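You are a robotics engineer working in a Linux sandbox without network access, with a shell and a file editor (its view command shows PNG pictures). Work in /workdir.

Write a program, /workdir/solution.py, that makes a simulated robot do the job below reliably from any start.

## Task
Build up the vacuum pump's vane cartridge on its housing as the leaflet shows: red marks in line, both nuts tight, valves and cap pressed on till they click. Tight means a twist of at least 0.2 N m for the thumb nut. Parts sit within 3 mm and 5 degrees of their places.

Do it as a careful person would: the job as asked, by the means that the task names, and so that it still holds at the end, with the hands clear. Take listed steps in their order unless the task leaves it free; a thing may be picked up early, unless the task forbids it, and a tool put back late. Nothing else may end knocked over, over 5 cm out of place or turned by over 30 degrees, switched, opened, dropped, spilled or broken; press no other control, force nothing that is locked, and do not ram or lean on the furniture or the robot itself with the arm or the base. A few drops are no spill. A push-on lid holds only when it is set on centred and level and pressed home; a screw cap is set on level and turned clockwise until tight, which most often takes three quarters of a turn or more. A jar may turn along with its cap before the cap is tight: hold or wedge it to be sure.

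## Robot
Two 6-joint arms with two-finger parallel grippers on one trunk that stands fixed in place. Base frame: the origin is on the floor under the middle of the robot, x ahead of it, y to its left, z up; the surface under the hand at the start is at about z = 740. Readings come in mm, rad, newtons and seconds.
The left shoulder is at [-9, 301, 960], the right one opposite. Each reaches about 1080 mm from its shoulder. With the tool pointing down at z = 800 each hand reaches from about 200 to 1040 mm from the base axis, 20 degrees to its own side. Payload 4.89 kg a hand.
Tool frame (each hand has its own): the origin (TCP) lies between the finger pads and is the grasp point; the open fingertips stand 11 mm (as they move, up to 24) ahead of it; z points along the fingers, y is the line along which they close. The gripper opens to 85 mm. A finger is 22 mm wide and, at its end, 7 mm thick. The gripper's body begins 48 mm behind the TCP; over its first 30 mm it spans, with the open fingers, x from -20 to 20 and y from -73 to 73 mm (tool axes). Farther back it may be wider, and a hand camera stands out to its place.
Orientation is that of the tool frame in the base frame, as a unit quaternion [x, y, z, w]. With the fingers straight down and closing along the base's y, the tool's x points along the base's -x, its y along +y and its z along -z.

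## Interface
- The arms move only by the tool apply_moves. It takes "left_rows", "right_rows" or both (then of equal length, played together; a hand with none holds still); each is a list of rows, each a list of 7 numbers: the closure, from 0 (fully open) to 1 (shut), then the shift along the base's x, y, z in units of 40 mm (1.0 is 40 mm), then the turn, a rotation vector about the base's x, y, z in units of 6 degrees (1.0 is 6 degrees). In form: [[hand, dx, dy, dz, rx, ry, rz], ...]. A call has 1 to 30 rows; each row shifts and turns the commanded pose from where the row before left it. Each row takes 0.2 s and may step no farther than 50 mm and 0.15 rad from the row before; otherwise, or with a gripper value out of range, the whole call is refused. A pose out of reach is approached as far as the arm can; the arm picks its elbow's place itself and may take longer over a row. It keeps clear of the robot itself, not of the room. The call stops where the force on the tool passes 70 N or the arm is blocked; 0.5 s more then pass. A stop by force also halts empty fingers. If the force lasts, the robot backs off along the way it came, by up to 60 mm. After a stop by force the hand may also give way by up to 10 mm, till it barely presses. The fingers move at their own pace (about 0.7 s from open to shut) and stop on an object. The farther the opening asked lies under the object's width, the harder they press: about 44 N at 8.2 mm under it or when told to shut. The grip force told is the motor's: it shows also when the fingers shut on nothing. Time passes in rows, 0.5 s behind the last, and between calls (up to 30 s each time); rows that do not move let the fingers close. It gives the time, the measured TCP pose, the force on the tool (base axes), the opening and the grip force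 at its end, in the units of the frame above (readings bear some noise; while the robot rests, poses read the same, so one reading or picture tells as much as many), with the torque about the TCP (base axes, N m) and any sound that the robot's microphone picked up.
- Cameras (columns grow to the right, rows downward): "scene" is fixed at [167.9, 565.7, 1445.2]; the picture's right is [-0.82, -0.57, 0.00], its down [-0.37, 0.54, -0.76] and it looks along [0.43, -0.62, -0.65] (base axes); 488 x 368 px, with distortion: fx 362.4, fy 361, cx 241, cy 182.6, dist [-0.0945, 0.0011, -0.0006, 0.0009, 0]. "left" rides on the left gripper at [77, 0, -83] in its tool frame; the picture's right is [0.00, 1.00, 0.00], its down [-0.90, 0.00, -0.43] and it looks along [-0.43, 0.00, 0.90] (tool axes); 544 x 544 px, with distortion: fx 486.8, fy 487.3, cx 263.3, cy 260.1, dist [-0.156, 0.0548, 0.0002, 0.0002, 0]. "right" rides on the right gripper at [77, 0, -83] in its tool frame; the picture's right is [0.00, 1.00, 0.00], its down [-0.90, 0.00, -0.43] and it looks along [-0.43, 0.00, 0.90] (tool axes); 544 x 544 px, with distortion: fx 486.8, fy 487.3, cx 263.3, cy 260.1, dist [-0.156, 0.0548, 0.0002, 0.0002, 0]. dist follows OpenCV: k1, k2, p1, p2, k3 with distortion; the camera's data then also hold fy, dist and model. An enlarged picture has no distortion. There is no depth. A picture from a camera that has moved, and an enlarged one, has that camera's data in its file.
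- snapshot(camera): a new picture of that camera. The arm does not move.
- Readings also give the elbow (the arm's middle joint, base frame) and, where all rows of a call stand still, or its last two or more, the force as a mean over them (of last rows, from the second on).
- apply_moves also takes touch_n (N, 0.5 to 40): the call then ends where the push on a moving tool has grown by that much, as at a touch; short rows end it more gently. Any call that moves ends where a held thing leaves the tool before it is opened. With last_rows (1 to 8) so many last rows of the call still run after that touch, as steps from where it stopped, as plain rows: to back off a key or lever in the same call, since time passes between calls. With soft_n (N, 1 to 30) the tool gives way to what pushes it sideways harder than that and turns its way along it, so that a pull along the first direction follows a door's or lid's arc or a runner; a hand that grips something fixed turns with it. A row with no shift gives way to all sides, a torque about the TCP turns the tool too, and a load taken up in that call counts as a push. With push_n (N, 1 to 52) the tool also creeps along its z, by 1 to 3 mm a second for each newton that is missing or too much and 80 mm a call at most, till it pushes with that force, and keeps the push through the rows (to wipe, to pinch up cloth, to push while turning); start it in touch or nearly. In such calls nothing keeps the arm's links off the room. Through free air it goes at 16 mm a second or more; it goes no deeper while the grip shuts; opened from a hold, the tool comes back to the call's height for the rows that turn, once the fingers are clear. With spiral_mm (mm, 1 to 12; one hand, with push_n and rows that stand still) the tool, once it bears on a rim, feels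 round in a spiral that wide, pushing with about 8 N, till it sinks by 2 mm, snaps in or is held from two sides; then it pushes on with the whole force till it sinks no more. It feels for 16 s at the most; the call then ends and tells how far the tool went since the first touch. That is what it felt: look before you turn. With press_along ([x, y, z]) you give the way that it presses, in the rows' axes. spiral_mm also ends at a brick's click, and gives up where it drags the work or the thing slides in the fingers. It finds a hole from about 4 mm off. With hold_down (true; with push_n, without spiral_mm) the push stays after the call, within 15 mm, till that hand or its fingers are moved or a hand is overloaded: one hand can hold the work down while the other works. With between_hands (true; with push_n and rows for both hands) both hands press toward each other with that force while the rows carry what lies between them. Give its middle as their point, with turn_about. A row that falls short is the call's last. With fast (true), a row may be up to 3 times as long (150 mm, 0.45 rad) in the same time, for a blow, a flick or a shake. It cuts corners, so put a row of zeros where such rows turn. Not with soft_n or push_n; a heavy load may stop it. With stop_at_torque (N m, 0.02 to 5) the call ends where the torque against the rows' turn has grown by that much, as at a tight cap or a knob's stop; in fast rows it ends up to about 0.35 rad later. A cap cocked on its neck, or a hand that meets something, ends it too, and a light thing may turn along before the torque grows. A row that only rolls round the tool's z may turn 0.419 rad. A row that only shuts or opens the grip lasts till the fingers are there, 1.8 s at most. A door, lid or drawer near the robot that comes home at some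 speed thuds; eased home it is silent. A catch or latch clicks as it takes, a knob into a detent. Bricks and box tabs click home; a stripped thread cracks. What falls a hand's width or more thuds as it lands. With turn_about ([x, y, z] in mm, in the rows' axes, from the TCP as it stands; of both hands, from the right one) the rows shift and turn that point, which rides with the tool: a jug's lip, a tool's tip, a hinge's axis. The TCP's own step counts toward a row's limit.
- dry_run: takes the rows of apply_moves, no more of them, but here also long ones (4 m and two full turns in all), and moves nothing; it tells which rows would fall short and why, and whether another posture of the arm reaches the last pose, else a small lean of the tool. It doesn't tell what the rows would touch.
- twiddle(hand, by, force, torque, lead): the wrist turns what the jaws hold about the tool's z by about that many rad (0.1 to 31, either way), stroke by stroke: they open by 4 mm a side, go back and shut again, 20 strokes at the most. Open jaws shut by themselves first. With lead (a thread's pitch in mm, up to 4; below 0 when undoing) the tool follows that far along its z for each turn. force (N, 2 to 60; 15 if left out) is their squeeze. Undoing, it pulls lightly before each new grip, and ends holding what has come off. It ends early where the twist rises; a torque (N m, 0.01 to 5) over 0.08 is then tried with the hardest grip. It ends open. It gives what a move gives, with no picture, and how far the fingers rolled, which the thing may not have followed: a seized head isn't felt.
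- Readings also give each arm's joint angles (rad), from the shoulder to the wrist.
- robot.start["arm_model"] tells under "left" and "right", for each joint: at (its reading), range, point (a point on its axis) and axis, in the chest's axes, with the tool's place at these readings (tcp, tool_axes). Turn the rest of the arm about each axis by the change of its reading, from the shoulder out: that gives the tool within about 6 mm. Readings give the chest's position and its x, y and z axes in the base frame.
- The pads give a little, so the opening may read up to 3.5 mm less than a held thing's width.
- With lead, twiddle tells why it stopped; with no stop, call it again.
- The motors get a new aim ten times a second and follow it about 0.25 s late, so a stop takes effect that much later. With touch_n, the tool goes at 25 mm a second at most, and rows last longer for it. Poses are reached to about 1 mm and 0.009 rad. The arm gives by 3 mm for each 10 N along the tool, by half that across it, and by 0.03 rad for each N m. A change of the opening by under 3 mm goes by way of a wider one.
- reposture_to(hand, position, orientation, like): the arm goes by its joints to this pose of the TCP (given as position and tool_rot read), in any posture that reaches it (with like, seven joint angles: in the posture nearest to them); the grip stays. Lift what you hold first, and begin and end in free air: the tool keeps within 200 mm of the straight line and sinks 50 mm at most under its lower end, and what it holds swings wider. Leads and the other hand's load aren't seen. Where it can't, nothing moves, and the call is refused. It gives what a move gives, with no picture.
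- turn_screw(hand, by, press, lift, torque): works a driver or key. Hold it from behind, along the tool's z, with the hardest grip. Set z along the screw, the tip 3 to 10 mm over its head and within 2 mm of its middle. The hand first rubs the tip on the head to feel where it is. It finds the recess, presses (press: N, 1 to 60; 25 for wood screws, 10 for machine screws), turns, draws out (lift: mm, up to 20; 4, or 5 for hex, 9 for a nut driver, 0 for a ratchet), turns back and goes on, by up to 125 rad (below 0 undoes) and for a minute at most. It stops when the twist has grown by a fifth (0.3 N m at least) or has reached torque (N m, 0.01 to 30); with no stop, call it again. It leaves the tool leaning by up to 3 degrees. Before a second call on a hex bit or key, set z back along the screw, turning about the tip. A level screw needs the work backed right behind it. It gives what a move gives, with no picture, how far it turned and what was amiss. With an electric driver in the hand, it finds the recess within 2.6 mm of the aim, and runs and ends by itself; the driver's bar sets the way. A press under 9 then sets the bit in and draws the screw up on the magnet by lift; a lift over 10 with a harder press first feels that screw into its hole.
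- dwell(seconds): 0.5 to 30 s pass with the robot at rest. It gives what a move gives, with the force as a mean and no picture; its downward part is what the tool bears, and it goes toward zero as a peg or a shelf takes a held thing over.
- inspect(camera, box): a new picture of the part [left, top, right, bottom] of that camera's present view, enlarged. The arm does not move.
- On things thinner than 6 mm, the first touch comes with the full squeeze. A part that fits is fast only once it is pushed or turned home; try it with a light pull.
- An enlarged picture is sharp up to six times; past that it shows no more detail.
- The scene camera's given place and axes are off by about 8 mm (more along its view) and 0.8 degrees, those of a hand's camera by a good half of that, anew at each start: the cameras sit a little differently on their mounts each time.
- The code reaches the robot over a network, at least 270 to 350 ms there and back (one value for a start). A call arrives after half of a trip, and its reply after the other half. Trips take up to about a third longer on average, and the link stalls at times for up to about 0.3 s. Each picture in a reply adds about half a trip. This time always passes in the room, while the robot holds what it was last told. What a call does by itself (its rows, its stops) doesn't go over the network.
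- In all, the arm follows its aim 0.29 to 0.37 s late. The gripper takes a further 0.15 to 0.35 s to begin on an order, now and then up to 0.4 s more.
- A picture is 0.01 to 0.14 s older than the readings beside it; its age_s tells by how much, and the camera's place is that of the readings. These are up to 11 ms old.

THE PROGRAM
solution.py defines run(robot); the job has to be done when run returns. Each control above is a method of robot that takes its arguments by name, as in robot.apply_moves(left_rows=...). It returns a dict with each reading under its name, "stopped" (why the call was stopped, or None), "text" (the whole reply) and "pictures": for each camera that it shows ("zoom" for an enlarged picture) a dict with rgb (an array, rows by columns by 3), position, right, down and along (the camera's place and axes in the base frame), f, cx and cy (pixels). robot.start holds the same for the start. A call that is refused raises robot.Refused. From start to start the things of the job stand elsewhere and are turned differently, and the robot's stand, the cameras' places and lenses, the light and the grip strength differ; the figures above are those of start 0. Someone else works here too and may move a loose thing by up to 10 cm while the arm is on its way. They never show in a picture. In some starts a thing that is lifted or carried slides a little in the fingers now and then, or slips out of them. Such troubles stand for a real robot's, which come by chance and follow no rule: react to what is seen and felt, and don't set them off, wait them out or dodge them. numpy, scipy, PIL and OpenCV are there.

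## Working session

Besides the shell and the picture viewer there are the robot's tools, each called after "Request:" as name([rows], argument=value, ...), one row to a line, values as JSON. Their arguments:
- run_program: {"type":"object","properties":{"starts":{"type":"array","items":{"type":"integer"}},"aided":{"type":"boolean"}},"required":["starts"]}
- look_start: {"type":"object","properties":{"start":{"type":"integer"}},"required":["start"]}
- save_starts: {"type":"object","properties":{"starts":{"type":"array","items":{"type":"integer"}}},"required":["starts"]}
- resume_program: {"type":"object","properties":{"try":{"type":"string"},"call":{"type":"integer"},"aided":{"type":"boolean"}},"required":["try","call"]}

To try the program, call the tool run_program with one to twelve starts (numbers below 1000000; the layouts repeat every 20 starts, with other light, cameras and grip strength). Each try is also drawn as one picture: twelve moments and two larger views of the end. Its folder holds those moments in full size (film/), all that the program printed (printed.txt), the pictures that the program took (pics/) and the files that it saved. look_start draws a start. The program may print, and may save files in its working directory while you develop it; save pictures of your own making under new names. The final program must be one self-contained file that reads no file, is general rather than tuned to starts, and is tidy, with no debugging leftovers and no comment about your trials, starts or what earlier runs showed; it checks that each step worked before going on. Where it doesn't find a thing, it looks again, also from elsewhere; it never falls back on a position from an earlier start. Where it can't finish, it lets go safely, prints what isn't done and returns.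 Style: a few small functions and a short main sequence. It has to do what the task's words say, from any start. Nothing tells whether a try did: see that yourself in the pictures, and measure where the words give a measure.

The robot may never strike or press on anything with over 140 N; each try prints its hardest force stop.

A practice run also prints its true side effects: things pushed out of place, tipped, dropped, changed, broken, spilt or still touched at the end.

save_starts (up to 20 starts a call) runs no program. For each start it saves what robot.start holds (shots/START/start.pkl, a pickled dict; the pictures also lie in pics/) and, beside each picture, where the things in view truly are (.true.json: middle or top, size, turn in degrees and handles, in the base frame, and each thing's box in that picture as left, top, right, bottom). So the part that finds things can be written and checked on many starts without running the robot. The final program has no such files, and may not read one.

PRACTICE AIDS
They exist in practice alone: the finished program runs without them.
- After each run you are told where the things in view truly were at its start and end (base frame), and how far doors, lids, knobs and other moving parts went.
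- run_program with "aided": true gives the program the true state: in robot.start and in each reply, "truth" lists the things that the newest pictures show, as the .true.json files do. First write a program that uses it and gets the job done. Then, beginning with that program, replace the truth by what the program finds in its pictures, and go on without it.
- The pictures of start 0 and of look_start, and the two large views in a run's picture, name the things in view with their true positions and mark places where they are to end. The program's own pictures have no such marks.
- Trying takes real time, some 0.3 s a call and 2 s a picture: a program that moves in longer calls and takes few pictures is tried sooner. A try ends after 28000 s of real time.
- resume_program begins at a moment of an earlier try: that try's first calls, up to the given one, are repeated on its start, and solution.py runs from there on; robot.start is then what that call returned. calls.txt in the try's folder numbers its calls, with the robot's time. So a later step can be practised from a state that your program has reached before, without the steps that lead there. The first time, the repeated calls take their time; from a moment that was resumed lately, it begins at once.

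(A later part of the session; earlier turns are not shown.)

```bash
cd /workdir; cat src/d_arm.py src/e_plan.py
```

```text
# ---------------------------------------------------------------- the arms

DOWN = pose(pitch=180)
FULL_OPENING = 85.3
WRIST_BACK, WRIST_INSET, WRIST_LINK, FOREARM_OFFSET, ARM_REACH = 242.0, 134.0, 100.0, 127.0, 812.0
STILL = [0.0] * 6


def tip_ahead(opening):
    """How far the fingertips stand ahead of the TCP; they swing on links as they close."""
    return np.sqrt(57.5 ** 2 - (37 - (FULL_OPENING - opening) / 2) ** 2) - 33.3


def raised(matrix, height):
    return nudged(matrix, height * UP)


def aimed(point, distance, yaw, pitch=0.0, aside=0.0):
    """The tool pose from which the camera looks at a point."""
    return pose(*point, yaw, pitch) @ DOWN @ pose(pitch=-25.5) @ pose(0, aside, -distance, yaw=90) @ inverse(MOUNT)


class Arm:
    def __init__(self, robot, side):
        self.robot, self.side, self.camera = robot, side, Camera()
        self.lens = robot.start["pictures"][side]
        self.outward = 1 if side == "left" else -1
        self.base = np.add(robot.start["arm_model"][side]["point"][0], robot.start["chest position"])
        self.rest = pose(450, 370 * self.outward, 1080) @ DOWN
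        self.opening, self.clicks = FULL_OPENING, 0
        self.housing = None  # the housing's pose as this arm's camera sees it
        self.held = None     # the grip on the part in the fingers
        self.note(robot.start)

    def note(self, reply):
        self.tool = pose(*reply[self.side + "_position"])
        self.tool[:3, :3] = Rotation.from_quat(reply[self.side + "_tool_rot"]).as_matrix()
        self.width = reply[self.side + "_width"]
        self.clicks += any(sound in reply["text"] for sound in ("snap", "click"))
        return reply

    # ---- what the arm can do

    def wrist(self, tool):
        """The wrist's centre, the way its link points, and the way across the arm's plane."""
        centre = apply(tool, -WRIST_BACK * UP)
        x, y, _ = centre - self.base
        angle = np.arctan2(y, x) + self.outward * np.arcsin(min(1, WRIST_INSET / np.hypot(x, y)))
        across = np.array([-np.sin(angle), np.cos(angle), 0])
        link = np.cross(tool[:3, 2], across)
        return centre, link / np.linalg.norm(link), across

    def twist(self, tool):
        """How far the last joint is turned from its middle."""
        x, y, _ = self.wrist(tool)[1] @ tool[:3, :3]
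        return np.degrees(np.arctan2(-y, -x))

    def joints(self, tool):
        """The middles of the three housings at the end of the forearm."""
        centre, link, across = self.wrist(tool)
        inner = centre - WRIST_LINK * link
        return np.array([centre, inner, inner + self.outward * FOREARM_OFFSET * across])

    def reaches(self, tool):
        span = np.sqrt(np.sum((self.joints(tool)[1] - self.base) ** 2) - WRIST_INSET ** 2)
        return 140 < span < ARM_REACH and abs(self.twist(tool)) < 160

    # ---- moving

    def rows(self, start, end, pace):
        """Rows along a straight line, turning the way round that the wrist can go."""
        turn = self.twist(end) - self.twist(start)
        turn += wrap(heading(end) - heading(start) - turn)
        lean = turn_between(start, pose(yaw=-turn) @ end)
        shift = end[:3, 3] - start[:3, 3]
        count = int(max(np.linalg.norm(shift) / pace, np.hypot(turn, np.linalg.norm(lean)) / 8.2)) + 1
        poses = [pose(yaw=turn * k / count) @ nudged(start, 0, lean * k / count) for k in range(count + 1)]
        return [[*shift / count / 40, *turn_between(a, b) / 6] for a, b in zip(poses, poses[1:])]

    def play(self, rows, **options):
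        """Run rows; only a guarded move may be stopped, and nothing held may get lost."""
        rows = [[float(v) for v in (1 - self.opening / FULL_OPENING, *row)] for row in rows]
        for first in range(0, len(rows), 30):
            reply = self.note(self.robot.apply_moves(**{self.side + "_rows": rows[first:first + 30]}, **options))
            if self.held and not self.held.fits(self.width):
                name, self.held = self.held.kind.name, None
                raise Trouble(f"the {name} has left the fingers")
            if reply["stopped"] and not options:
                raise Trouble(f"the {self.side} arm {reply['stopped']}")
            if reply["stopped"]:
                break
        return reply

    def move(self, *poses, pace=45.0, **options):
        """Go through poses, with a pause at each corner so that it is not cut."""
        rows, start = [], self.tool
        for end in poses:
            if end is poses[-1] or not np.allclose(start, end, rtol=0, atol=[0.02, 0.02, 0.02, 3]):
                rows += self.rows(start, end, pace) + [STILL] * (not options)
                start = end
        return self.play(rows, **options)

    def settle(self, tool, point, tolerance):
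        """Correct the pose till a point of the tool's frame stands at its place."""
        for _ in range(4):
            error = apply(tool, point) - apply(self.tool, point)
            askew = np.linalg.norm(turn_between(self.tool, tool)) > 0.55
            if np.linalg.norm(error * [1, 1, 0.5]) < tolerance and not askew:
                break
            self.play(self.rows(self.tool, tool if askew else nudged(self.tool, error), 45))

    def lower(self, z, touch):
        """Go straight down till the TCP is at a height or the push has grown by touch newtons."""
        return self.move(raised(self.tool, min(z - self.tool[2, 3], -1.0)), pace=3, touch_n=touch)

    def wiggle(self, centre, radius, twist):
        """Push down lightly while going to and fro across a spot, each time in a new direction."""
        share = np.linspace(0, 1, 29)
        way = radius * np.sin(7 * np.pi * share) * np.exp(1j * np.pi * share)
        path = np.c_[centre[0] + way.real, centre[1] + way.imag, twist * np.sin(4 * np.pi * share)]
        steps = np.diff(path, axis=0, prepend=[[*self.tool[:2, 3], 0]])
        return self.play([[x / 40, y / 40, 0, 0, 0, yaw / 6] for x, y, yaw in steps], push_n=5, press_along=[0, 0, -1])

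    def set_fingers(self, opening):
        self.held, self.opening = None, float(np.clip(opening, 0, FULL_OPENING))
        self.play([STILL])

    # ---- looking

    def snapshot(self):
        return self.camera.view(self.robot.snapshot(camera=self.side)["pictures"][self.side], self.tool[:3, 3])

    def close_up(self, point, radius):
        """An enlarged picture of what lies within a radius of a point."""
        lens, local = self.lens, apply(inverse(self.tool @ MOUNT @ self.camera.error), point)
        flat = local[:2] / local[2]
        half = np.clip(lens["f"] * radius / local[2], 46, 270)
        middle = flat * (1 + lens["dist"][0] * flat @ flat) * lens["f"] + [lens["cx"], lens["cy"]]
        middle = np.clip(middle, half, len(lens["rgb"]) - half)
        reply = self.robot.inspect(camera=self.side, box=[float(v) for v in (*middle - half, *middle + half)])
        return self.camera.view(reply["pictures"]["zoom"], self.tool[:3, 3])


# ---------------------------------------------------------------- planning grips

BODY = np.array([(100.0, 0, -87), (-55, 0, -86), (48, 0, -190), (-48, 0, -190)])


@dataclass(eq=False)
class Step:
    """A place for a part, in the housing's frame."""
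    kind: Kind
    x: float
    y: float
    z: float
    gates: tuple          # the heights at which the part meets something that guides it
    surface: float = None  # the height that the fingertips must stay over
    finish: str = ""
    period: float = None  # the turn after which the part is right again; 0 for any turn
    gap: float = 5.0      # how far the fingers open to let go

    def __post_init__(self):
        self.surface = self.z if self.surface is None else self.surface
        self.period = self.kind.period if self.period is None else self.period


def box_points(xs, ys, zs, spacing):
    """Points on the leading face and the two x faces of a box in the tool's frame."""
    x, y, z = (np.linspace(*ends, int(abs(ends[1] - ends[0]) / step) + 2)
               for ends, step in ((xs, spacing), (ys, spacing), (zs, 2 * spacing)))
    return np.vstack([np.stack(np.meshgrid(*axes), -1).reshape(-1, 3) for axes in ((x, y, zs[:1]), (xs, y, z))])


@lru_cache(maxsize=30)
def hand_points(held, opened):
    """The room that the hand takes as its fingers go from one opening to a wider one."""
    tip, inner, outer = tip_ahead(held), held / 2, opened / 2
    spread = 65 + 12 * opened / FULL_OPENING
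    finger = np.vstack([box_points((-11, 11), (inner, outer + 7), (tip, tip - 7), 3),
                        box_points((-11, 11), (inner, outer + 12.5), (tip - 6, tip - 41), 4),
                        box_points((-15, 15), (inner, outer + 33), (tip - 41, tip - 60), 4),
                        box_points((-17.5, 17.5), (min(inner, 9), spread), (tip - 63, -51), 5),
                        box_points((-20, 20), (0, spread), (-51, -106), 10)])
    barrel = [outline(r, r, r, 20)[0] + z * UP for r, z in ((38, -106), (45, -140), (48, -190))]
    return np.vstack([finger, finger * [1, -1, 1], *barrel, box_points((40, 100), (-18, 18), (-87, -125), 12),
                      box_points((-55, -30), (-18, 18), (-86, -125), 12)])


def clearances(arm, tools, points, solids):
    """How much room the hand and the forearm's end have at some poses near one another, up to 6 mm."""
    points, joints = np.array([apply(tool, points) for tool in tools]), np.array([arm.joints(tool) for tool in tools])
    room, lowest, span = np.full(len(tools), 6.0), points[..., 2].min(0), 150 + 3 * max(map(leaning, tools))
    for solid in solids:
        room = np.minimum(room, distance_from(solid, joints).min(1) - 62)
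        if distance_from(solid, apply(tools[0], -20 * UP)) < span:
            room = np.minimum(room, distance_from(solid, points[:, lowest < top_of(solid) + 6]).min(1, initial=6.0))
    return room


def standing_out(solids, z):
    """The solids that rise over a surface which the hand is not going to pass."""
    return [solid for solid in solids if top_of(solid) > z + 1]


def in_reach(arm, tool):
    """Whether the arm gets to a pose from above, with its wrist and the hand's body off the bench."""
    lowest = min(apply(tool, BODY)[:, 2].min(), arm.joints(tool)[:, 2].min() - 62)
    return (lowest > arm.housing[2, 3] - HOUSING_HEIGHT + 10
            and arm.reaches(tool) and arm.reaches(raised(tool, max(0, 890 - tool[2, 3]))))


@dataclass(eq=False)
class Grip:
    """A way to hold a part: its pose in the tool's frame, its width, and the opening round it."""
    kind: Kind
    pose: np.ndarray
    width: float
    opened: float
    turned: "Grip" = None  # the same grip on the part as it is set down, if it is turned on the way

    @property
    def carried(self):
        return self.turned or self

    def tool(self, place):
        return place @ inverse(self.pose)

    def points(self, gap):
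        return hand_points(max(0, self.width - 2), self.width + gap)

    def fits(self, width):
        return max(1.5, self.width - 4) < width < self.width + 2

    def lift(self, depth):
        """How far over its seat the part is let go, if that lies so deep under a surface."""
        tips = apply(inverse(self.pose), [(x, 0, tip_ahead(self.width)) for x in (-11, 11)])
        return max(0.0, depth + 0.8 - tips[:, 2].min())

    def contact(self):
        """How much of the part's axis lies between the pads."""
        kind = self.kind.upright
        axis = apply(self.pose @ self.kind.turn, np.outer(np.arange(kind.neck + 1.5, kind.height - 1, 0.25), UP))
        return 0.25 * np.sum((abs(axis[:, 0]) < 11) & (abs(axis[:, 2] - tip_ahead(self.width) + 15) < 15))


def grip_of(kind, yaw, shift, gap, lean, bite):
    a, b, r, height = kind.size
    width = 2 * (r + (a - r) * abs(np.sin(np.radians(yaw))) + (b - r) * abs(np.cos(np.radians(yaw)))) * (bite > 0)
    lowest = (1.2 if height > 6 else 0.3) + 11 * np.sin(np.radians(abs(lean)))
    tips = pose(yaw=yaw) @ pose(shift, 0, max(height - bite, lowest), pitch=lean)
    return Grip(kind, inverse(tips @ DOWN @ pose(z=-tip_ahead(max(0, width - 2)))), width, width + gap)


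def plain_grips(kind, exact):
    """Batches of like grips that keep a part as it rests, with their costs; exact ones stand upright."""
    a, b, r, _ = kind.size
    reach = 7 if r == b else 9 if a < 20 else 18 if exact else 36
    shifts = [0] if kind is NUT and exact else np.linspace(-reach, reach, 19 if exact else 7)
    skews = [0] if exact or a > 20 else [0, 90] if kind.righted else [0, 90, 75, 105, 60, 120]
    ways = [range(0, 360, 15)] if r == b else [(skew, skew + 180) for skew in skews]
    if kind.righted and kind.size[3] > 5 and r < b:
        shifts = [0]
    leans = [0] if exact or kind.height < 6 else [0, -12, 12, -22, 22, -30, 30]
    bites = [kind.bite] if exact or kind.righted else [kind.bite, 4.0]
    styles = [(1.8 * abs(shift) / reach + 0.1 * abs(lean) + 0.25 * (13 - gap) + 2 * (bite < kind.bite)
               + 3 * (yaws[0] % 90 > 0), yaws, (shift, gap, lean, bite))
              for yaws in ways for shift in shifts for gap in (13, 8, 5) for lean in leans for bite in bites]
    for cost, yaws, style in sorted(styles, key=lambda style: style[0]):
        yield cost, [grip_of(kind, yaw, *style) for yaw in yaws]


def turning_grip(kind, side, shift, gap, lean):
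    """A grip that leans toward the end that is to come up, with the camera on one side or the other."""
    grip = grip_of(kind, 90 - 90 * side, side * shift, gap, side * lean, kind.bite)
    return replace(grip, turned=replace(grip, kind=kind.righted, pose=grip.pose @ kind.turn @ inverse(kind.righted.turn)))


def turning_grips(kind):
    """Batches of like grips that give a fallen part a quarter turn, with their costs."""
    styles, drop = [], 0.7 if kind.upright in (TALL_VANE, SHORT_VANE) else 7
    for lean in (35, 42, 49, 55, 61):
        grips = {shift: turning_grip(kind, 1, shift, 0, lean) for shift in np.arange(-12, kind.size[0] + 15, 0.5)}
        worths = {shift: min(grip.contact(), 8) - 0.5 * grip.turned.lift(0) + 0.01 * shift
                  for shift, grip in grips.items() if grip.contact() > 2 and grip.turned.lift(0) < drop}
        if worths:
            shift = max(worths, key=worths.get)
            styles += [(0.25 * (13 - gap) + 0.05 * abs(lean - 45) + 0.4 * (8.6 - worths[shift]), side, shift, gap, lean)
                       for side in (1, -1) for gap in (13, 8, 5)]
    for cost, *style in sorted(styles):
        grip = turning_grip(kind, *style)
        yield cost, [replace(grip, pose=grip.pose @ pose(yaw=spin)) for spin in np.arange(0, 360, kind.period or 15)]


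def best_setting(arm, grip, step, seat, solids):
    """Of the ways round that a held part may go to its seat, the roomiest: its room and pose."""
    seats = [seat @ pose(yaw=turn) for turn in np.arange(0, 360, step.period or 10)]
    tools = {k: grip.tool(raised(seat, grip.lift(step.surface - step.z))) for k, seat in enumerate(seats)}
    tools = {k: tool for k, tool in tools.items() if in_reach(arm, tool)}
    if not tools:
        return -np.inf, None
    solids = standing_out(solids, seat[2, 3] + step.surface - step.z)
    room = clearances(arm, list(tools.values()), grip.points(step.gap), solids)
    best = np.argmax(np.minimum(room, 3) - [0.004 * abs(arm.twist(tool)) for tool in tools.values()])
    return room[best], seats[list(tools)[best]]


def best_grip(arm, part, batches, bench, step, seat):
    """The roomiest grip on a part that has room at the part's next seat too."""
    best, best_worth, settings = None, -np.inf, {}
    near, solids = bench.around(part), bench.obstacles(but=part)
    for cost, grips in batches:
        if 10 - cost < best_worth + 0.5:
            break
        grips = [grip for grip in grips if in_reach(arm, grip.tool(part.pose)) and grip.lift(part.sunk) < 0.6]
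        if not grips:
            continue
        tools = [grip.tool(part.pose) for grip in grips]
        rooms = clearances(arm, tools, grips[0].points(grips[0].opened - grips[0].width), near)
        for grip, tool, room in zip(grips, tools, rooms):
            key = tuple(np.round(grip.carried.pose[:3, 0 if step.period else 2:], 2).flat)
            if room > 1.2 and key not in settings:
                settings[key] = best_setting(arm, grip.carried, step, seat, solids)[0]
            if room > 1.2 and settings[key] > 0.2:
                worth = min(room, 5) + 2 * min(settings[key], 2.5) - cost - 0.004 * abs(arm.twist(tool))
                if worth > best_worth:
                    best, best_worth = grip, worth
    return best


def best_drag(arm, part, solids):
    """Where shut fingertips can bear on a part, and the shift that slides it into the open."""
    solids, border = standing_out(solids, part.pose[2, 3] - rise(part)), surround(part, -1, 0.5)
    level = pose(*apply(part.pose, part.size[3] * UP) - part.size[3] * UP, heading(part.pose))
    shifts = 45 * outline(1, 1, 1, 24)[1]
    paths = border + shifts[:, None, None] * np.linspace(0, 1, 7)[:, None, None]
    room = np.min([distance_outside(solid.size, apply(inverse(solid.pose), paths)).min(2) for solid in solids], axis=0)
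    worths = np.minimum(room[:, -1], 70) + 20 * np.minimum(room.min(1) - room[0, 0], 0) - 0.2 * shifts[:, 0]
    tips = [grip_of(part.kind, yaw, shift, 0, 0, 0).tool(level) for yaw in range(0, 360, 15) for shift in (0, -7, 7)]
    tools = [tip @ pose(y=side) for tip in tips if in_reach(arm, tip) for side in (0, -4, 4)]
    tools = [tool for tool in tools if clearances(arm, [tool], hand_points(0, 0), solids)[0] > 1]
    tools = sorted(tools, key=lambda tool: apart(tool, part.pose))[:40]
    for shift in shifts[np.argsort(-worths)[:4]] if tools else ():
        rooms = np.min([clearances(arm, [nudged(tool, share * shift) for tool in tools], hand_points(0, 0), solids)
                        for share in (0, 0.5, 1)], axis=0)
        best = np.argmax(np.minimum(rooms, 3) - [0.15 * apart(tool, part.pose) for tool in tools])
        if rooms[best] > 1:
            return tools[best], shift
    return None
```

```bash
cd /workdir; cat dev/harness.py dev/debug.py dev/log.sh dev/t_exshow.py dev/t_exam.py
```

```text
# ---- dev only: drop parts on purpose and try to stand them up again
def _truth(name):
    return [(t["centre"], t.get("tilt")) for t in (_SPY[0].truth or []) if t["name"] == name]
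def _drop(job, step, rng):
    arm = job.arm
    _, seat = best_setting(arm, arm.held, step, job.seat(arm, step), job.bench.obstacles())
    start, end = job.above(arm.tool), job.above(arm.held.tool(seat))
    rows, at = [], arm.tool
    for p in (start, job.refuge(start), job.refuge(end)):
        if not np.allclose(at, p, rtol=0, atol=[0.02, 0.02, 0.02, 3]): rows += arm.rows(at, p, 45) + [STILL]; at = p
    k = int(rng.integers(2 if step.kind is DOWEL else 1, 6)); rows = (rows + [STILL] * 10)[:k + 2] + [STILL] * 2
    g = [arm.opening] * k + [arm.held.width + 4] * 4
    arm.note(job.robot.apply_moves(**{arm.side + "_rows": [[float(v) for v in (1 - w / FULL_OPENING, *r)] for w, r in zip(g, rows)]}))
    arm.held = None; say("DROPPED", step.kind.name, k, arm.tool[:3, 3])
_real_run = _run
def _run(robot):
    if not robot.start.get("truth"): return _real_run(robot)
    job = Job(robot); job.explore(); b = job.bench
    rng = np.random.default_rng(int(robot.start["left_position"][0] * 10))
    picks = list(rng.permutation(TESTS))
    for i in picks:
        if _T[0] > LIMIT: break
        step = STEPS[i]; checkpoint(job); say("== TEST", step.kind.name); t0 = _T[0]
        b.built = b.built[:1]
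        b.bumps, b.doubts, b.upset = [], [], set()
        job.todo = [s for s in STEPS if s.kind is not step.kind] + [step] * max(1, len(b.parts_of(step.kind)))
        dropped, troubled, result, others = False, False, "FAILED", []
        _pick, _locate = Job.pick, Job.locate
        class Ready(Exception): pass
        def locate(self, kind):
            part = _locate(self, kind)
            mine = [p for p in b.parts_of(kind) if not any(overlap(p, o) for o in others)]
            if dropped and not mine: raise Missing("only its sibling is found")
            return max(mine, key=lambda p: p.score) if dropped else part
        def pick(self, part, grip):
            if dropped and grip.carried.kind is step.kind and not grip.turned and (leaning(grip.pose) < 1 and not part.tilted):
                self.arm.opening = grip.opened; tool = grip.tool(part.pose)
                self.look_closely(part, raised(tool, part.kind.bite + 21)); raise Ready()
            _pick(self, part, grip)
        Job.pick, Job.locate = pick, locate
        for attempt in range(10):
            try:
                if _T[0] - t0 > 450 or _T[0] > LIMIT + 250: result = "TIMEOUT"; break
                if troubled:
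                    if not job.arm.held: job.arm.set_fingers(max(job.arm.opening, job.arm.width + 5))
                    job.arm.move(job.above(job.arm.tool))
                    if job.arm.held: job.set_aside()
                troubled = False
                goal = job.fetch(step)
                if goal and not dropped:
                    others = list(b.parts_of(step.kind)); _drop(job, goal, rng); dropped = troubled = True; b.upset.add(step.kind)
                elif goal is step: say("could go in directly"); job.set_aside()
                elif goal: job.put(goal)
            except Ready: result = "OK"; break
            except Trouble as trouble:
                print(trouble); troubled = True; b.upset.add(step.kind)
            except Missing as trouble:
                result = "MISSING"; break
            except Exception:
                traceback.print_exc(file=sys.stdout); result = "CRASH"; break
        Job.pick, Job.locate = _pick, _locate
        say("RESULT", step.kind.name, result, int(_T[0] - t0), _truth(step.kind.name))
        try:
            if job.arm.held: job.set_aside()
            job.arm.move(job.above(job.arm.tool))
        except Trouble as trouble: print(trouble)
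    job.withdraw()
TESTS, LIMIT = [0, 1, 3, 3, 3, 6, 8, 8, 8, 10, 11, 13, 15, 17, 18], 1050


# ---- dev only
import pickle, time, re, traceback, sys, base64, zlib
np.set_printoptions(precision=2, suppress=True, linewidth=200)
_N, _CALLS, _T, _SPY = [0], [0], [0.0], []
_KINDS = [SEAL, TALL_ROTOR, SHORT_ROTOR, TALL_STATOR, SHORT_STATOR, TALL_VANE, SHORT_VANE, MIDDLE_PLATE, COVER, DOWEL, COLLAR, NUT, CAP, VALVE, HOUSING, RACK]
_KINDS += [f for k in _KINDS for f in FALLEN.get(k, [])]
def _kid(kind): return next(i for i, k in enumerate(_KINDS) if k.name == kind.name and k.size == kind.size and np.allclose(k.turn, kind.turn))
def say(*words, view=None, parts=(), views=(), ctx=None):
    tag = ""
    if ctx:
        job, part, radius = ctx; tag = f"[e{_CALLS[0]}]"
        pickle.dump(dict(bench={k: _pack(v) for k, v in vars(job.bench).items()}, part=_pack(part), index=next((i for i, p in enumerate(job.bench.parts) if p is part), None), radius=radius, seen=_pack(parts[0]), truth=_SPY[0].truth,
                         views=[(v.picture, v.camera.error, v.camera.scale, v.camera.offset, v.camera.wood) for v in views]), open(f"e{_CALLS[0]:04d}.pkl", "wb"))
        tag += " T:" + str([(t["centre"], t.get("tilt")) for t in _SPY[0].truth or [] if t["name"] == words[1]])
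    if view is not None:
        _N[0] += 1; tag = f"[v{_N[0]}]"
        im = view.rgb[..., ::-1].copy()
        for p in (parts if words[0] == "search" else parts[:1]):
            e = moved(p.kind.edges, p.pose); e = e[showing(e, view.pose[:3, 3])]
            for u in view.project(e[:, 0]):
                if abs(u).max() < 2000: cv2.circle(im, (int(u[0] * 8), int(u[1] * 8)), 6, (0, 255, 0), -1, cv2.LINE_AA, 3)
        cv2.imwrite(f"v{_N[0]:03d}.jpg", im)
        pickle.dump((words[0], view.picture, view.camera.error, view.camera.scale, view.camera.offset, view.camera.wood, [(_kid(p.kind), p.pose, p.score) for p in parts], _SPY[0].truth), open(f"v{_N[0]:03d}.pkl", "wb"))
        if _SPY[0].truth and words[0] in ("check", "search"):
            tag += " T:" + str([(t["centre"], t.get("tilt")) for t in _SPY[0].truth if t["name"] == words[1]])
    print(f"c{_CALLS[0]} {_T[0]:.0f}s", *[f"{w:.2f}" if isinstance(w, float) else w for w in words], tag, flush=True)
_view_init = View.__init__
def _init(self, picture, camera):
    _view_init(self, picture, camera); self.picture = dict(picture)
View.__init__ = _init
def _pack(x):
    if isinstance(x, Part): return ("P", _kid(x.kind), x.pose, float(x.score), x.sunk)
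    if isinstance(x, Solid): return ("S", x.pose, x.size)
    if isinstance(x, Grip): return ("G", _kid(x.kind), x.pose, x.width, x.opened)
    if isinstance(x, set): return ("K", [_kid(k) for k in x])
    if isinstance(x, list): return [_pack(v) for v in x]
    if isinstance(x, tuple) and isinstance(x[0], Kind): return ("D", _kid(x[0]), x[1])
    return x
def _unpack(x):
    if isinstance(x, list): return [_unpack(v) for v in x]
    if isinstance(x, tuple) and isinstance(x[0], str):
        return {"P": lambda k, *r: Part(_KINDS[k], *r), "S": Solid, "G": lambda k, *r: Grip(_KINDS[k], *r), "D": lambda k, at: (_KINDS[k], at), "K": lambda l: {_KINDS[k] for k in l}}[x[0]](*x[1:])
    return x
def checkpoint(job):
    state = dict(bench={k: _pack(v) for k, v in vars(job.bench).items()}, todo=len(job.todo), arm=job.arms.index(job.arm),
                 arms=[(dict(vars(a.camera), offsets=a.camera.offsets[-9:]), a.housing, a.opening, _pack(a.held), {k: (v if k != "rgb" else [0] * len(v)) for k, v in a.lens.items()}, a.base) for a in job.arms])
    pickle.dump(state, open(f"state_{_CALLS[0]:04d}.pkl", "wb"))
    if job.todo and not job.arm.held: say("== step", len(STEPS) - len(job.todo), job.todo[0].kind.name)
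def restore(job, state):
    job.bench = Bench.__new__(Bench); vars(job.bench).update({k: _unpack(v) for k, v in state["bench"].items()})
    job.todo, job.arm = STEPS[len(STEPS) - state["todo"]:], job.arms[state["arm"]]
    for a, (cam, a.housing, a.opening, held, a.lens, a.base) in zip(job.arms, state["arms"]):
        vars(a.camera).update(cam); a.held = _unpack(held)
class _Spy:
    def __init__(s, robot): s.r = robot; s.start = robot.start; s.Refused = robot.Refused; s.truth = None; _SPY.append(s)
    def __getattr__(s, name):
        def call(**a):
            _CALLS[0] += 1
            r = getattr(s.r, name)(**a)
            _T[0] = r.get("t", _T[0])
            heard = [(k, v) for k, v in r.items() if "sound" in k or "heard" in k]
            if (r.get("stopped") and "as much as was asked" not in r["stopped"]) or heard: say("  !", name, (r.get("stopped") or "")[:110], heard)
            if r.get("truth"): s.truth = r["truth"]
            return r
        return call
STATE = None
_run = run
def run(robot):
    t = time.process_time()
    if STATE:
        robot.start["pictures"] = {"left": None, "right": None}
        def explore(job): restore(job, pickle.loads(zlib.decompress(base64.b64decode(STATE)))); resumed(job)
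        Job.explore = explore
    try: _run(_Spy(robot))
    except Exception: traceback.print_exc(file=sys.stdout)
    say("cpu", time.process_time() - t)
    print("." * 1100)
def resumed(job): pass
#!/bin/sh
# dev/log.sh RUN START FROMCALL TOCALL : compact log, repeated search lines folded
awk -v a=$3 -v b=$4 '{ if ($1 ~ /^c[0-9]+$/) n=substr($1,2)+0; if (n>=a && n<=b) { if ($3=="search") { k=$0; sub(/^c[0-9]+ [0-9]+s /,"",k); sub(/\[v[0-9]+\].*/,"",k); if (k==last) next; last=k } else last=""; print } }' runs/$1_start$2/printed.txt | sed -e 's/array//g; s/np.float64//g; s/  */ /g' | cut -c1-${5:-210}
import sys
src=open('/workdir/dev/t_exam.py').read().split("if __name__")[0]; exec(src)
ims=[]
for c in sys.argv[1:]:
    if c=='redo': continue
    r,s,n=c.split(':'); f=f'/workdir/runs/{r}_start{s}/e{int(n):04d}.pkl'
    j,part,radius,seen,truth,views=load_exam(f)
    if 'redo' in sys.argv: seen=j.bench.make_out(views,part.kind.upright,part.middle,radius,part)
    print(c,part.middle,radius,seen.middle,seen.score,[(p.kind.name,p.kind.height,p.middle.round(),round(float(p.score),2),p is part) for p in j.bench.parts if np.linalg.norm(p.middle-seen.middle)<40])
    ims+=[cv2.resize(draw(v,[replace(seen,kind=replace(seen.kind,edges=seen.kind.all_round))]),(400,400),interpolation=cv2.INTER_AREA) for v in views]
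while len(ims)%3: ims.append(ims[0]*0)
cols=6 if len(ims)>9 and len(ims)%6==0 else 3
cv2.imwrite('/tmp/a.png',np.vstack([np.hstack(ims[i:i+cols]) for i in range(0,len(ims),cols)]))
exec(open('/workdir/dev/lib.py').read())
import re as _re
def load_exam(f):
    e=pickle.load(open(f,'rb')); d=f.rsplit('/',1)[0]
    j=load_job(sorted(glob.glob(d+'/state_*.pkl'))[0])
    vars(j.bench).update({k:_unpack(v) for k,v in e['bench'].items()})
    part=j.bench.parts[e['index']] if e['index'] is not None else _unpack(e['part'])
    views=[]
    for pic,err,sc,off,wood in e['views']:
        c=Camera(); c.error,c.scale,c.offset,c.wood=err,sc,off,wood; views.append(View(pic,c))
    return j,part,e['radius'],_unpack(e['seen']),e['truth'],views
def near_truth(truth,p):
    ts=[t for t in truth or [] if np.linalg.norm(np.array(t['centre'])-p)<30 and not any(w in t['name'] for w in ('rack','housing','leaflet','pump'))]
    return sorted(ts,key=lambda t:np.linalg.norm(np.array(t['centre'])-p))
if __name__=='__main__':
  for f in sorted(glob.glob('/workdir/runs/'+sys.argv[1]+'/e*.pkl')):
    if len(sys.argv)>2 and not _re.search(sys.argv[2],f): continue
    j,part,radius,seen,truth,views=load_exam(f)
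    if len(sys.argv)>4 and sys.argv[4] not in part.kind.name: continue
    if 'redo' in sys.argv: seen=j.bench.make_out(views,part.kind.upright,part.middle,radius,part)
    ts=near_truth(truth,seen.middle); t=ts[0] if ts else None
    body=seen.body; tilt=np.degrees(np.arccos(np.clip(body.pose[2,2],-1,1)))
    print(f.split('/')[-2][-3:],f[-8:-4],f'{seen.kind.name[:10]:10}',len(views),f'{seen.score:.2f} h{seen.kind.height:4.1f} lean{leaning(seen.pose):3.0f} axis{tilt:4.0f}',seen.middle.round(),'|',t and (t['name'][:12],t.get('tilt'),(seen.middle-t['centre']).round(1)),flush=True)
```

```bash
cd /workdir; dev/log.sh 017 125 302 530 230 | head -70
```

```text
c302 855s == step 0 shaft seal 
c302 855s == TEST tall vane 
c304 862s plan (6.25, 1.95, 0.5, 23.6) [ 727.6 -205.94 751.2 ] -89.84 right plain direct 
c306 866s look tall vane 23.60 right [ 727.6 -205.94 751.2 ] [0.23 0.74 0. ] 0.82 [v19]
c311 874s gripped 3.90 room 2.21 grip [ 4. -0. 35.61] 0 16.90 slip [-0.44 -0.31 -0.01] 
c312 877s DROPPED tall vane 2 [ 726. -201. 916.3] 
c316 883s search tall vane [((6.25, 1.95, 0.5, 23.6), ([ 728., -206., 751.]), 0.9), ((6.25, 1.95, 0.5, 23.6), ([ 447., -225., 739.]), 0.78)] [[734.0, -191.0, 759.0]] [v20] T:[([734.0, -196.0, 759.0], 90), ([447.0, -224.0, 752.0], 
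c318 890s plan (6.25, 1.95, 0.5, 23.6) [ 727.6 -205.94 751.2 ] -89.84 right plain direct 
c320 894s look tall vane 23.60 right [ 727.6 -205.94 751.2 ] [ 0.38 -0.57 0. ] 0.38 [v21]
the tall vane is not where it seemed to be
c324 902s search tall vane [((6.25, 1.95, 0.5, 23.6), ([ 728., -206., 751.]), 0.9), ((6.25, 1.95, 0.5, 23.6), ([ 447., -225., 739.]), 0.78)] [[734.0, -191.0, 759.0]] [v22] T:[([734.0, -196.0, 759.0], 90), ([447.0, -224.0, 752.0], 
c326 908s plan (6.25, 1.95, 0.5, 23.6) [ 727.6 -205.94 751.2 ] -89.84 right plain direct 
c328 912s look tall vane 23.60 right [ 727.6 -205.94 751.2 ] [ 0.37 -0.86 0. ] 0.21 [v23]
the tall vane is not where it seemed to be
c332 919s search tall vane [((6.25, 1.95, 0.5, 23.6), ([ 447., -225., 739.]), 0.78)] [] [v24] T:[([734.0, -196.0, 759.0], 90), ([447.0, -224.0, 752.0], 0)]
c335 922s search tall vane [((6.25, 1.95, 0.5, 23.6), ([ 447., -225., 739.]), 0.78)] [v26] T:[([734.0, -196.0, 759.0], 90), ([447.0, -224.0, 752.0], 0)]
c337 929s search tall vane [((6.25, 1.95, 0.5, 23.6), ([ 447., -225., 739.]), 0.78)] [] [v27] T:[([734.0, -196.0, 759.0], 90), ([447.0, -224.0, 752.0], 0)]
c338 929s search tall vane [((6.25, 1.95, 0.5, 23.6), ([ 447., -225., 739.]), 0.78)] [v28] T:[([734.0, -196.0, 759.0], 90), ([447.0, -224.0, 752.0], 0)]
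c341 939s search tall vane [((6.25, 1.95, 0.5, 23.6), ([ 447., -225., 739.]), 0.78)] [] [v30] T:[([734.0, -196.0, 759.0], 90), ([447.0, -224.0, 752.0], 0)]
c342 939s search tall vane [((6.25, 1.95, 0.5, 23.6), ([ 447., -225., 739.]), 0.78)] [v31] T:[([734.0, -196.0, 759.0], 90), ([447.0, -224.0, 752.0], 0)]
c344 947s search tall vane [((6.25, 1.95, 0.5, 23.6), ([ 447., -225., 739.]), 0.78)] [] [v32] T:[([734.0, -196.0, 759.0], 90), ([447.0, -224.0, 752.0], 0)]
c347 951s search tall vane [((6.25, 1.95, 0.5, 23.6), ([ 447., -225., 739.]), 0.78)] [v34] T:[([734.0, -196.0, 759.0], 90), ([447.0, -224.0, 752.0], 0)]
c349 958s search tall vane [((6.25, 1.95, 0.5, 23.6), ([ 447., -225., 739.]), 0.78)] [] [v35] T:[([734.0, -196.0, 759.0], 90), ([447.0, -224.0, 752.0], 0)]
c350 958s search tall vane [((6.25, 1.95, 0.5, 23.6), ([ 447., -225., 739.]), 0.78)] [v36] T:[([734.0, -196.0, 759.0], 90), ([447.0, -224.0, 752.0], 0)]
c352 968s search tall vane [((6.25, 1.95, 0.5, 23.6), ([ 447., -225., 739.]), 0.78)] [] [v37] T:[([734.0, -196.0, 759.0], 90), ([447.0, -224.0, 752.0], 0)]
c353 968s search tall vane [((6.25, 1.95, 0.5, 23.6), ([ 447., -225., 739.]), 0.78)] [v38] T:[([734.0, -196.0, 759.0], 90), ([447.0, -224.0, 752.0], 0)]
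c356 975s search tall vane [((6.25, 1.95, 0.5, 23.6), ([ 447., -225., 739.]), 0.79)] [] [v40] T:[([734.0, -196.0, 759.0], 90), ([447.0, -224.0, 752.0], 0)]
c357 975s search tall vane [((6.25, 1.95, 0.5, 23.6), ([ 447., -225., 739.]), 0.79)] [v41] T:[([734.0, -196.0, 759.0], 90), ([447.0, -224.0, 752.0], 0)]
c359 983s search tall vane [] [[447.0, -222.0, 744.0]] [v42] T:[([734.0, -196.0, 759.0], 90), ([447.0, -224.0, 752.0], 0)]
c366 998s postures [(70, 0.9, 0), (-8, 0.28, 0), (20, 0.69, 37)] 
c366 998s colour [1.0, 1.0, 1.0] 1.00 
c366 998s examined tall vane [ 447.54 -222.16 744.2 ] 11.12 23.60 [ 446.61 -224.25 751. ] 0 1.10 [e366] T:[([734.0, -196.0, 759.0], 90), ([447.0, -224.0, 752.0], 0)]
c368 1011s search tall vane [((6.25, 1.95, 0.5, 23.6), ([ 447., -224., 739.]), 1.1)] [] [v43] T:[([734.0, -196.0, 759.0], 90), ([447.0, -224.0, 752.0], 0)]
c373 1019s search tall vane [((6.25, 1.95, 0.5, 23.6), ([ 447., -224., 739.]), 1.1)] [v46] T:[([734.0, -196.0, 759.0], 90), ([447.0, -224.0, 752.0], 0)]
c375 1025s search tall vane [((6.25, 1.95, 0.5, 23.6), ([ 447., -224., 739.]), 1.1)] [] [v47] T:[([734.0, -196.0, 759.0], 90), ([447.0, -224.0, 752.0], 0)]
c376 1025s search tall vane [((6.25, 1.95, 0.5, 23.6), ([ 447., -224., 739.]), 1.1)] [v48] T:[([734.0, -196.0, 759.0], 90), ([447.0, -224.0, 752.0], 0)]
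c378 1032s search tall vane [((6.25, 1.95, 0.5, 23.6), ([ 447., -224., 739.]), 1.1)] [] [v49] T:[([734.0, -196.0, 759.0], 90), ([447.0, -224.0, 752.0], 0)]
c379 1032s search tall vane [((6.25, 1.95, 0.5, 23.6), ([ 447., -224., 739.]), 1.1)] [v50] T:[([734.0, -196.0, 759.0], 90), ([447.0, -224.0, 752.0], 0)]
c382 1039s search tall vane [((6.25, 1.95, 0.5, 23.6), ([ 447., -224., 739.]), 1.1)] [] [v52] T:[([734.0, -196.0, 759.0], 90), ([447.0, -224.0, 752.0], 0)]
c383 1039s search tall vane [((6.25, 1.95, 0.5, 23.6), ([ 447., -224., 739.]), 1.1)] [v53] T:[([734.0, -196.0, 759.0], 90), ([447.0, -224.0, 752.0], 0)]
c386 1050s search tall vane [((6.25, 1.95, 0.5, 23.6), ([ 447., -224., 739.]), 1.1)] [] [v54] T:[([734.0, -196.0, 759.0], 90), ([447.0, -224.0, 752.0], 0)]
c389 1056s search tall vane [((6.25, 1.95, 0.5, 23.6), ([ 447., -224., 739.]), 1.1)] [v56] T:[([734.0, -196.0, 759.0], 90), ([447.0, -224.0, 752.0], 0)]
c391 1064s search tall vane [((6.25, 1.95, 0.5, 23.6), ([ 447., -224., 739.]), 1.1)] [] [v57] T:[([734.0, -196.0, 759.0], 90), ([447.0, -224.0, 752.0], 0)]
c408 1114s search tall vane [((6.25, 1.95, 0.5, 23.6), ([ 447., -224., 739.]), 0.94)] [] [v65] T:[([734.0, -196.0, 759.0], 90), ([447.0, -224.0, 752.0], 0)]
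c410 1119s search tall vane [((6.25, 1.95, 0.5, 23.6), ([ 446., -225., 739.]), 0.72)] [] [v66] T:[([734.0, -196.0, 759.0], 90), ([447.0, -224.0, 752.0], 0)]
c417 1131s search tall vane [((6.25, 1.95, 0.5, 23.6), ([ 446., -225., 739.]), 0.72)] [v70] T:[([734.0, -196.0, 759.0], 90), ([447.0, -224.0, 752.0], 0)]
c419 1137s search tall vane [((6.25, 1.95, 0.5, 23.6), ([ 446., -225., 739.]), 0.8)] [] [v71] T:[([734.0, -196.0, 759.0], 90), ([447.0, -224.0, 752.0], 0)]
c422 1143s search tall vane [((6.25, 1.95, 0.5, 23.6), ([ 446., -225., 739.]), 0.8), ((11.8, 1.95, 0.5, 12.5), ([ 736., -198., 756.]), 0.58)] [v73] T:[([734.0, -196.0, 759.0], 90), ([447.0, -224.0, 752.0], 0)]
c428 1159s postures [(14, 0.55, 49), (76, 0.86, 0), (40, 0.75, 64)] 
c428 1159s colour [0.78, 1.0, 1.0] 1.00 
c428 1159s examined tall vane [ 736.33 -197.65 762.45] 8 3.90 [ 733.34 -196.27 758.15] 0 1.06 [e428] T:[([734.0, -196.0, 759.0], 90), ([447.0, -224.0, 752.0], 0)]
the tall vane is no longer there
c432 1172s search tall vane [((6.25, 1.95, 0.5, 23.6), ([ 446., -225., 739.]), 0.8)] [] [v74] T:[([734.0, -196.0, 759.0], 90), ([447.0, -224.0, 752.0], 0)]
c433 1172s search tall vane [((6.25, 1.95, 0.5, 23.6), ([ 446., -225., 739.]), 0.8)] [v75] T:[([734.0, -196.0, 759.0], 90), ([447.0, -224.0, 752.0], 0)]
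c435 1176s search tall vane [((6.25, 1.95, 0.5, 23.6), ([ 446., -225., 739.]), 0.8)] [] [v76] T:[([734.0, -196.0, 759.0], 90), ([447.0, -224.0, 752.0], 0)]
c436 1176s search tall vane [((6.25, 1.95, 0.5, 23.6), ([ 446., -225., 739.]), 0.8)] [v77] T:[([734.0, -196.0, 759.0], 90), ([447.0, -224.0, 752.0], 0)]
c438 1183s search tall vane [((6.25, 1.95, 0.5, 23.6), ([ 446., -225., 739.]), 0.8)] [] [v78] T:[([734.0, -196.0, 759.0], 90), ([447.0, -224.0, 752.0], 0)]
c439 1183s search tall vane [((6.25, 1.95, 0.5, 23.6), ([ 446., -225., 739.]), 0.8)] [v79] T:[([734.0, -196.0, 759.0], 90), ([447.0, -224.0, 752.0], 0)]
c442 1192s search tall vane [((6.25, 1.95, 0.5, 23.6), ([ 446., -225., 739.]), 0.8)] [] [v81] T:[([734.0, -196.0, 759.0], 90), ([447.0, -224.0, 752.0], 0)]
c443 1192s search tall vane [((6.25, 1.95, 0.5, 23.6), ([ 446., -225., 739.]), 0.8)] [v82] T:[([734.0, -196.0, 759.0], 90), ([447.0, -224.0, 752.0], 0)]
c445 1199s search tall vane [((6.25, 1.95, 0.5, 23.6), ([ 446., -225., 739.]), 0.8)] [] [v83] T:[([734.0, -196.0, 759.0], 90), ([447.0, -224.0, 752.0], 0)]
c446 1199s search tall vane [((6.25, 1.95, 0.5, 23.6), ([ 446., -225., 739.]), 0.8)] [v84] T:[([734.0, -196.0, 759.0], 90), ([447.0, -224.0, 752.0], 0)]
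c448 1206s search tall vane [((6.25, 1.95, 0.5, 23.6), ([ 446., -225., 739.]), 0.8)] [] [v85] T:[([734.0, -196.0, 759.0], 90), ([447.0, -224.0, 752.0], 0)]
c449 1206s search tall vane [((6.25, 1.95, 0.5, 23.6), ([ 446., -225., 739.]), 0.8)] [v86] T:[([734.0, -196.0, 759.0], 90), ([447.0, -224.0, 752.0], 0)]
c451 1214s search tall vane [((6.25, 1.95, 0.5, 23.6), ([ 446., -225., 739.]), 0.8)] [] [v87] T:[([734.0, -196.0, 759.0], 90), ([447.0, -224.0, 752.0], 0)]
c452 1214s search tall vane [((6.25, 1.95, 0.5, 23.6), ([ 446., -225., 739.]), 0.8)] [v88] T:[([734.0, -196.0, 759.0], 90), ([447.0, -224.0, 752.0], 0)]
c455 1222s search tall vane [((6.25, 1.95, 0.5, 23.6), ([ 447., -225., 739.]), 0.8)] [] [v90] T:[([734.0, -196.0, 759.0], 90), ([447.0, -224.0, 752.0], 0)]
c456 1222s search tall vane [((6.25, 1.95, 0.5, 23.6), ([ 447., -225., 739.]), 0.8)] [v91] T:[([734.0, -196.0, 759.0], 90), ([447.0, -224.0, 752.0], 0)]
c458 1229s search tall vane [((6.25, 1.95, 0.5, 23.6), ([ 447., -225., 739.]), 0.68)] [] [v92] T:[([734.0, -196.0, 759.0], 90), ([447.0, -224.0, 752.0], 0)]
c465 1242s search tall vane [((6.25, 1.95, 0.5, 23.6), ([ 447., -225., 739.]), 0.68)] [v96] T:[([734.0, -196.0, 759.0], 90), ([447.0, -224.0, 752.0], 0)]
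```

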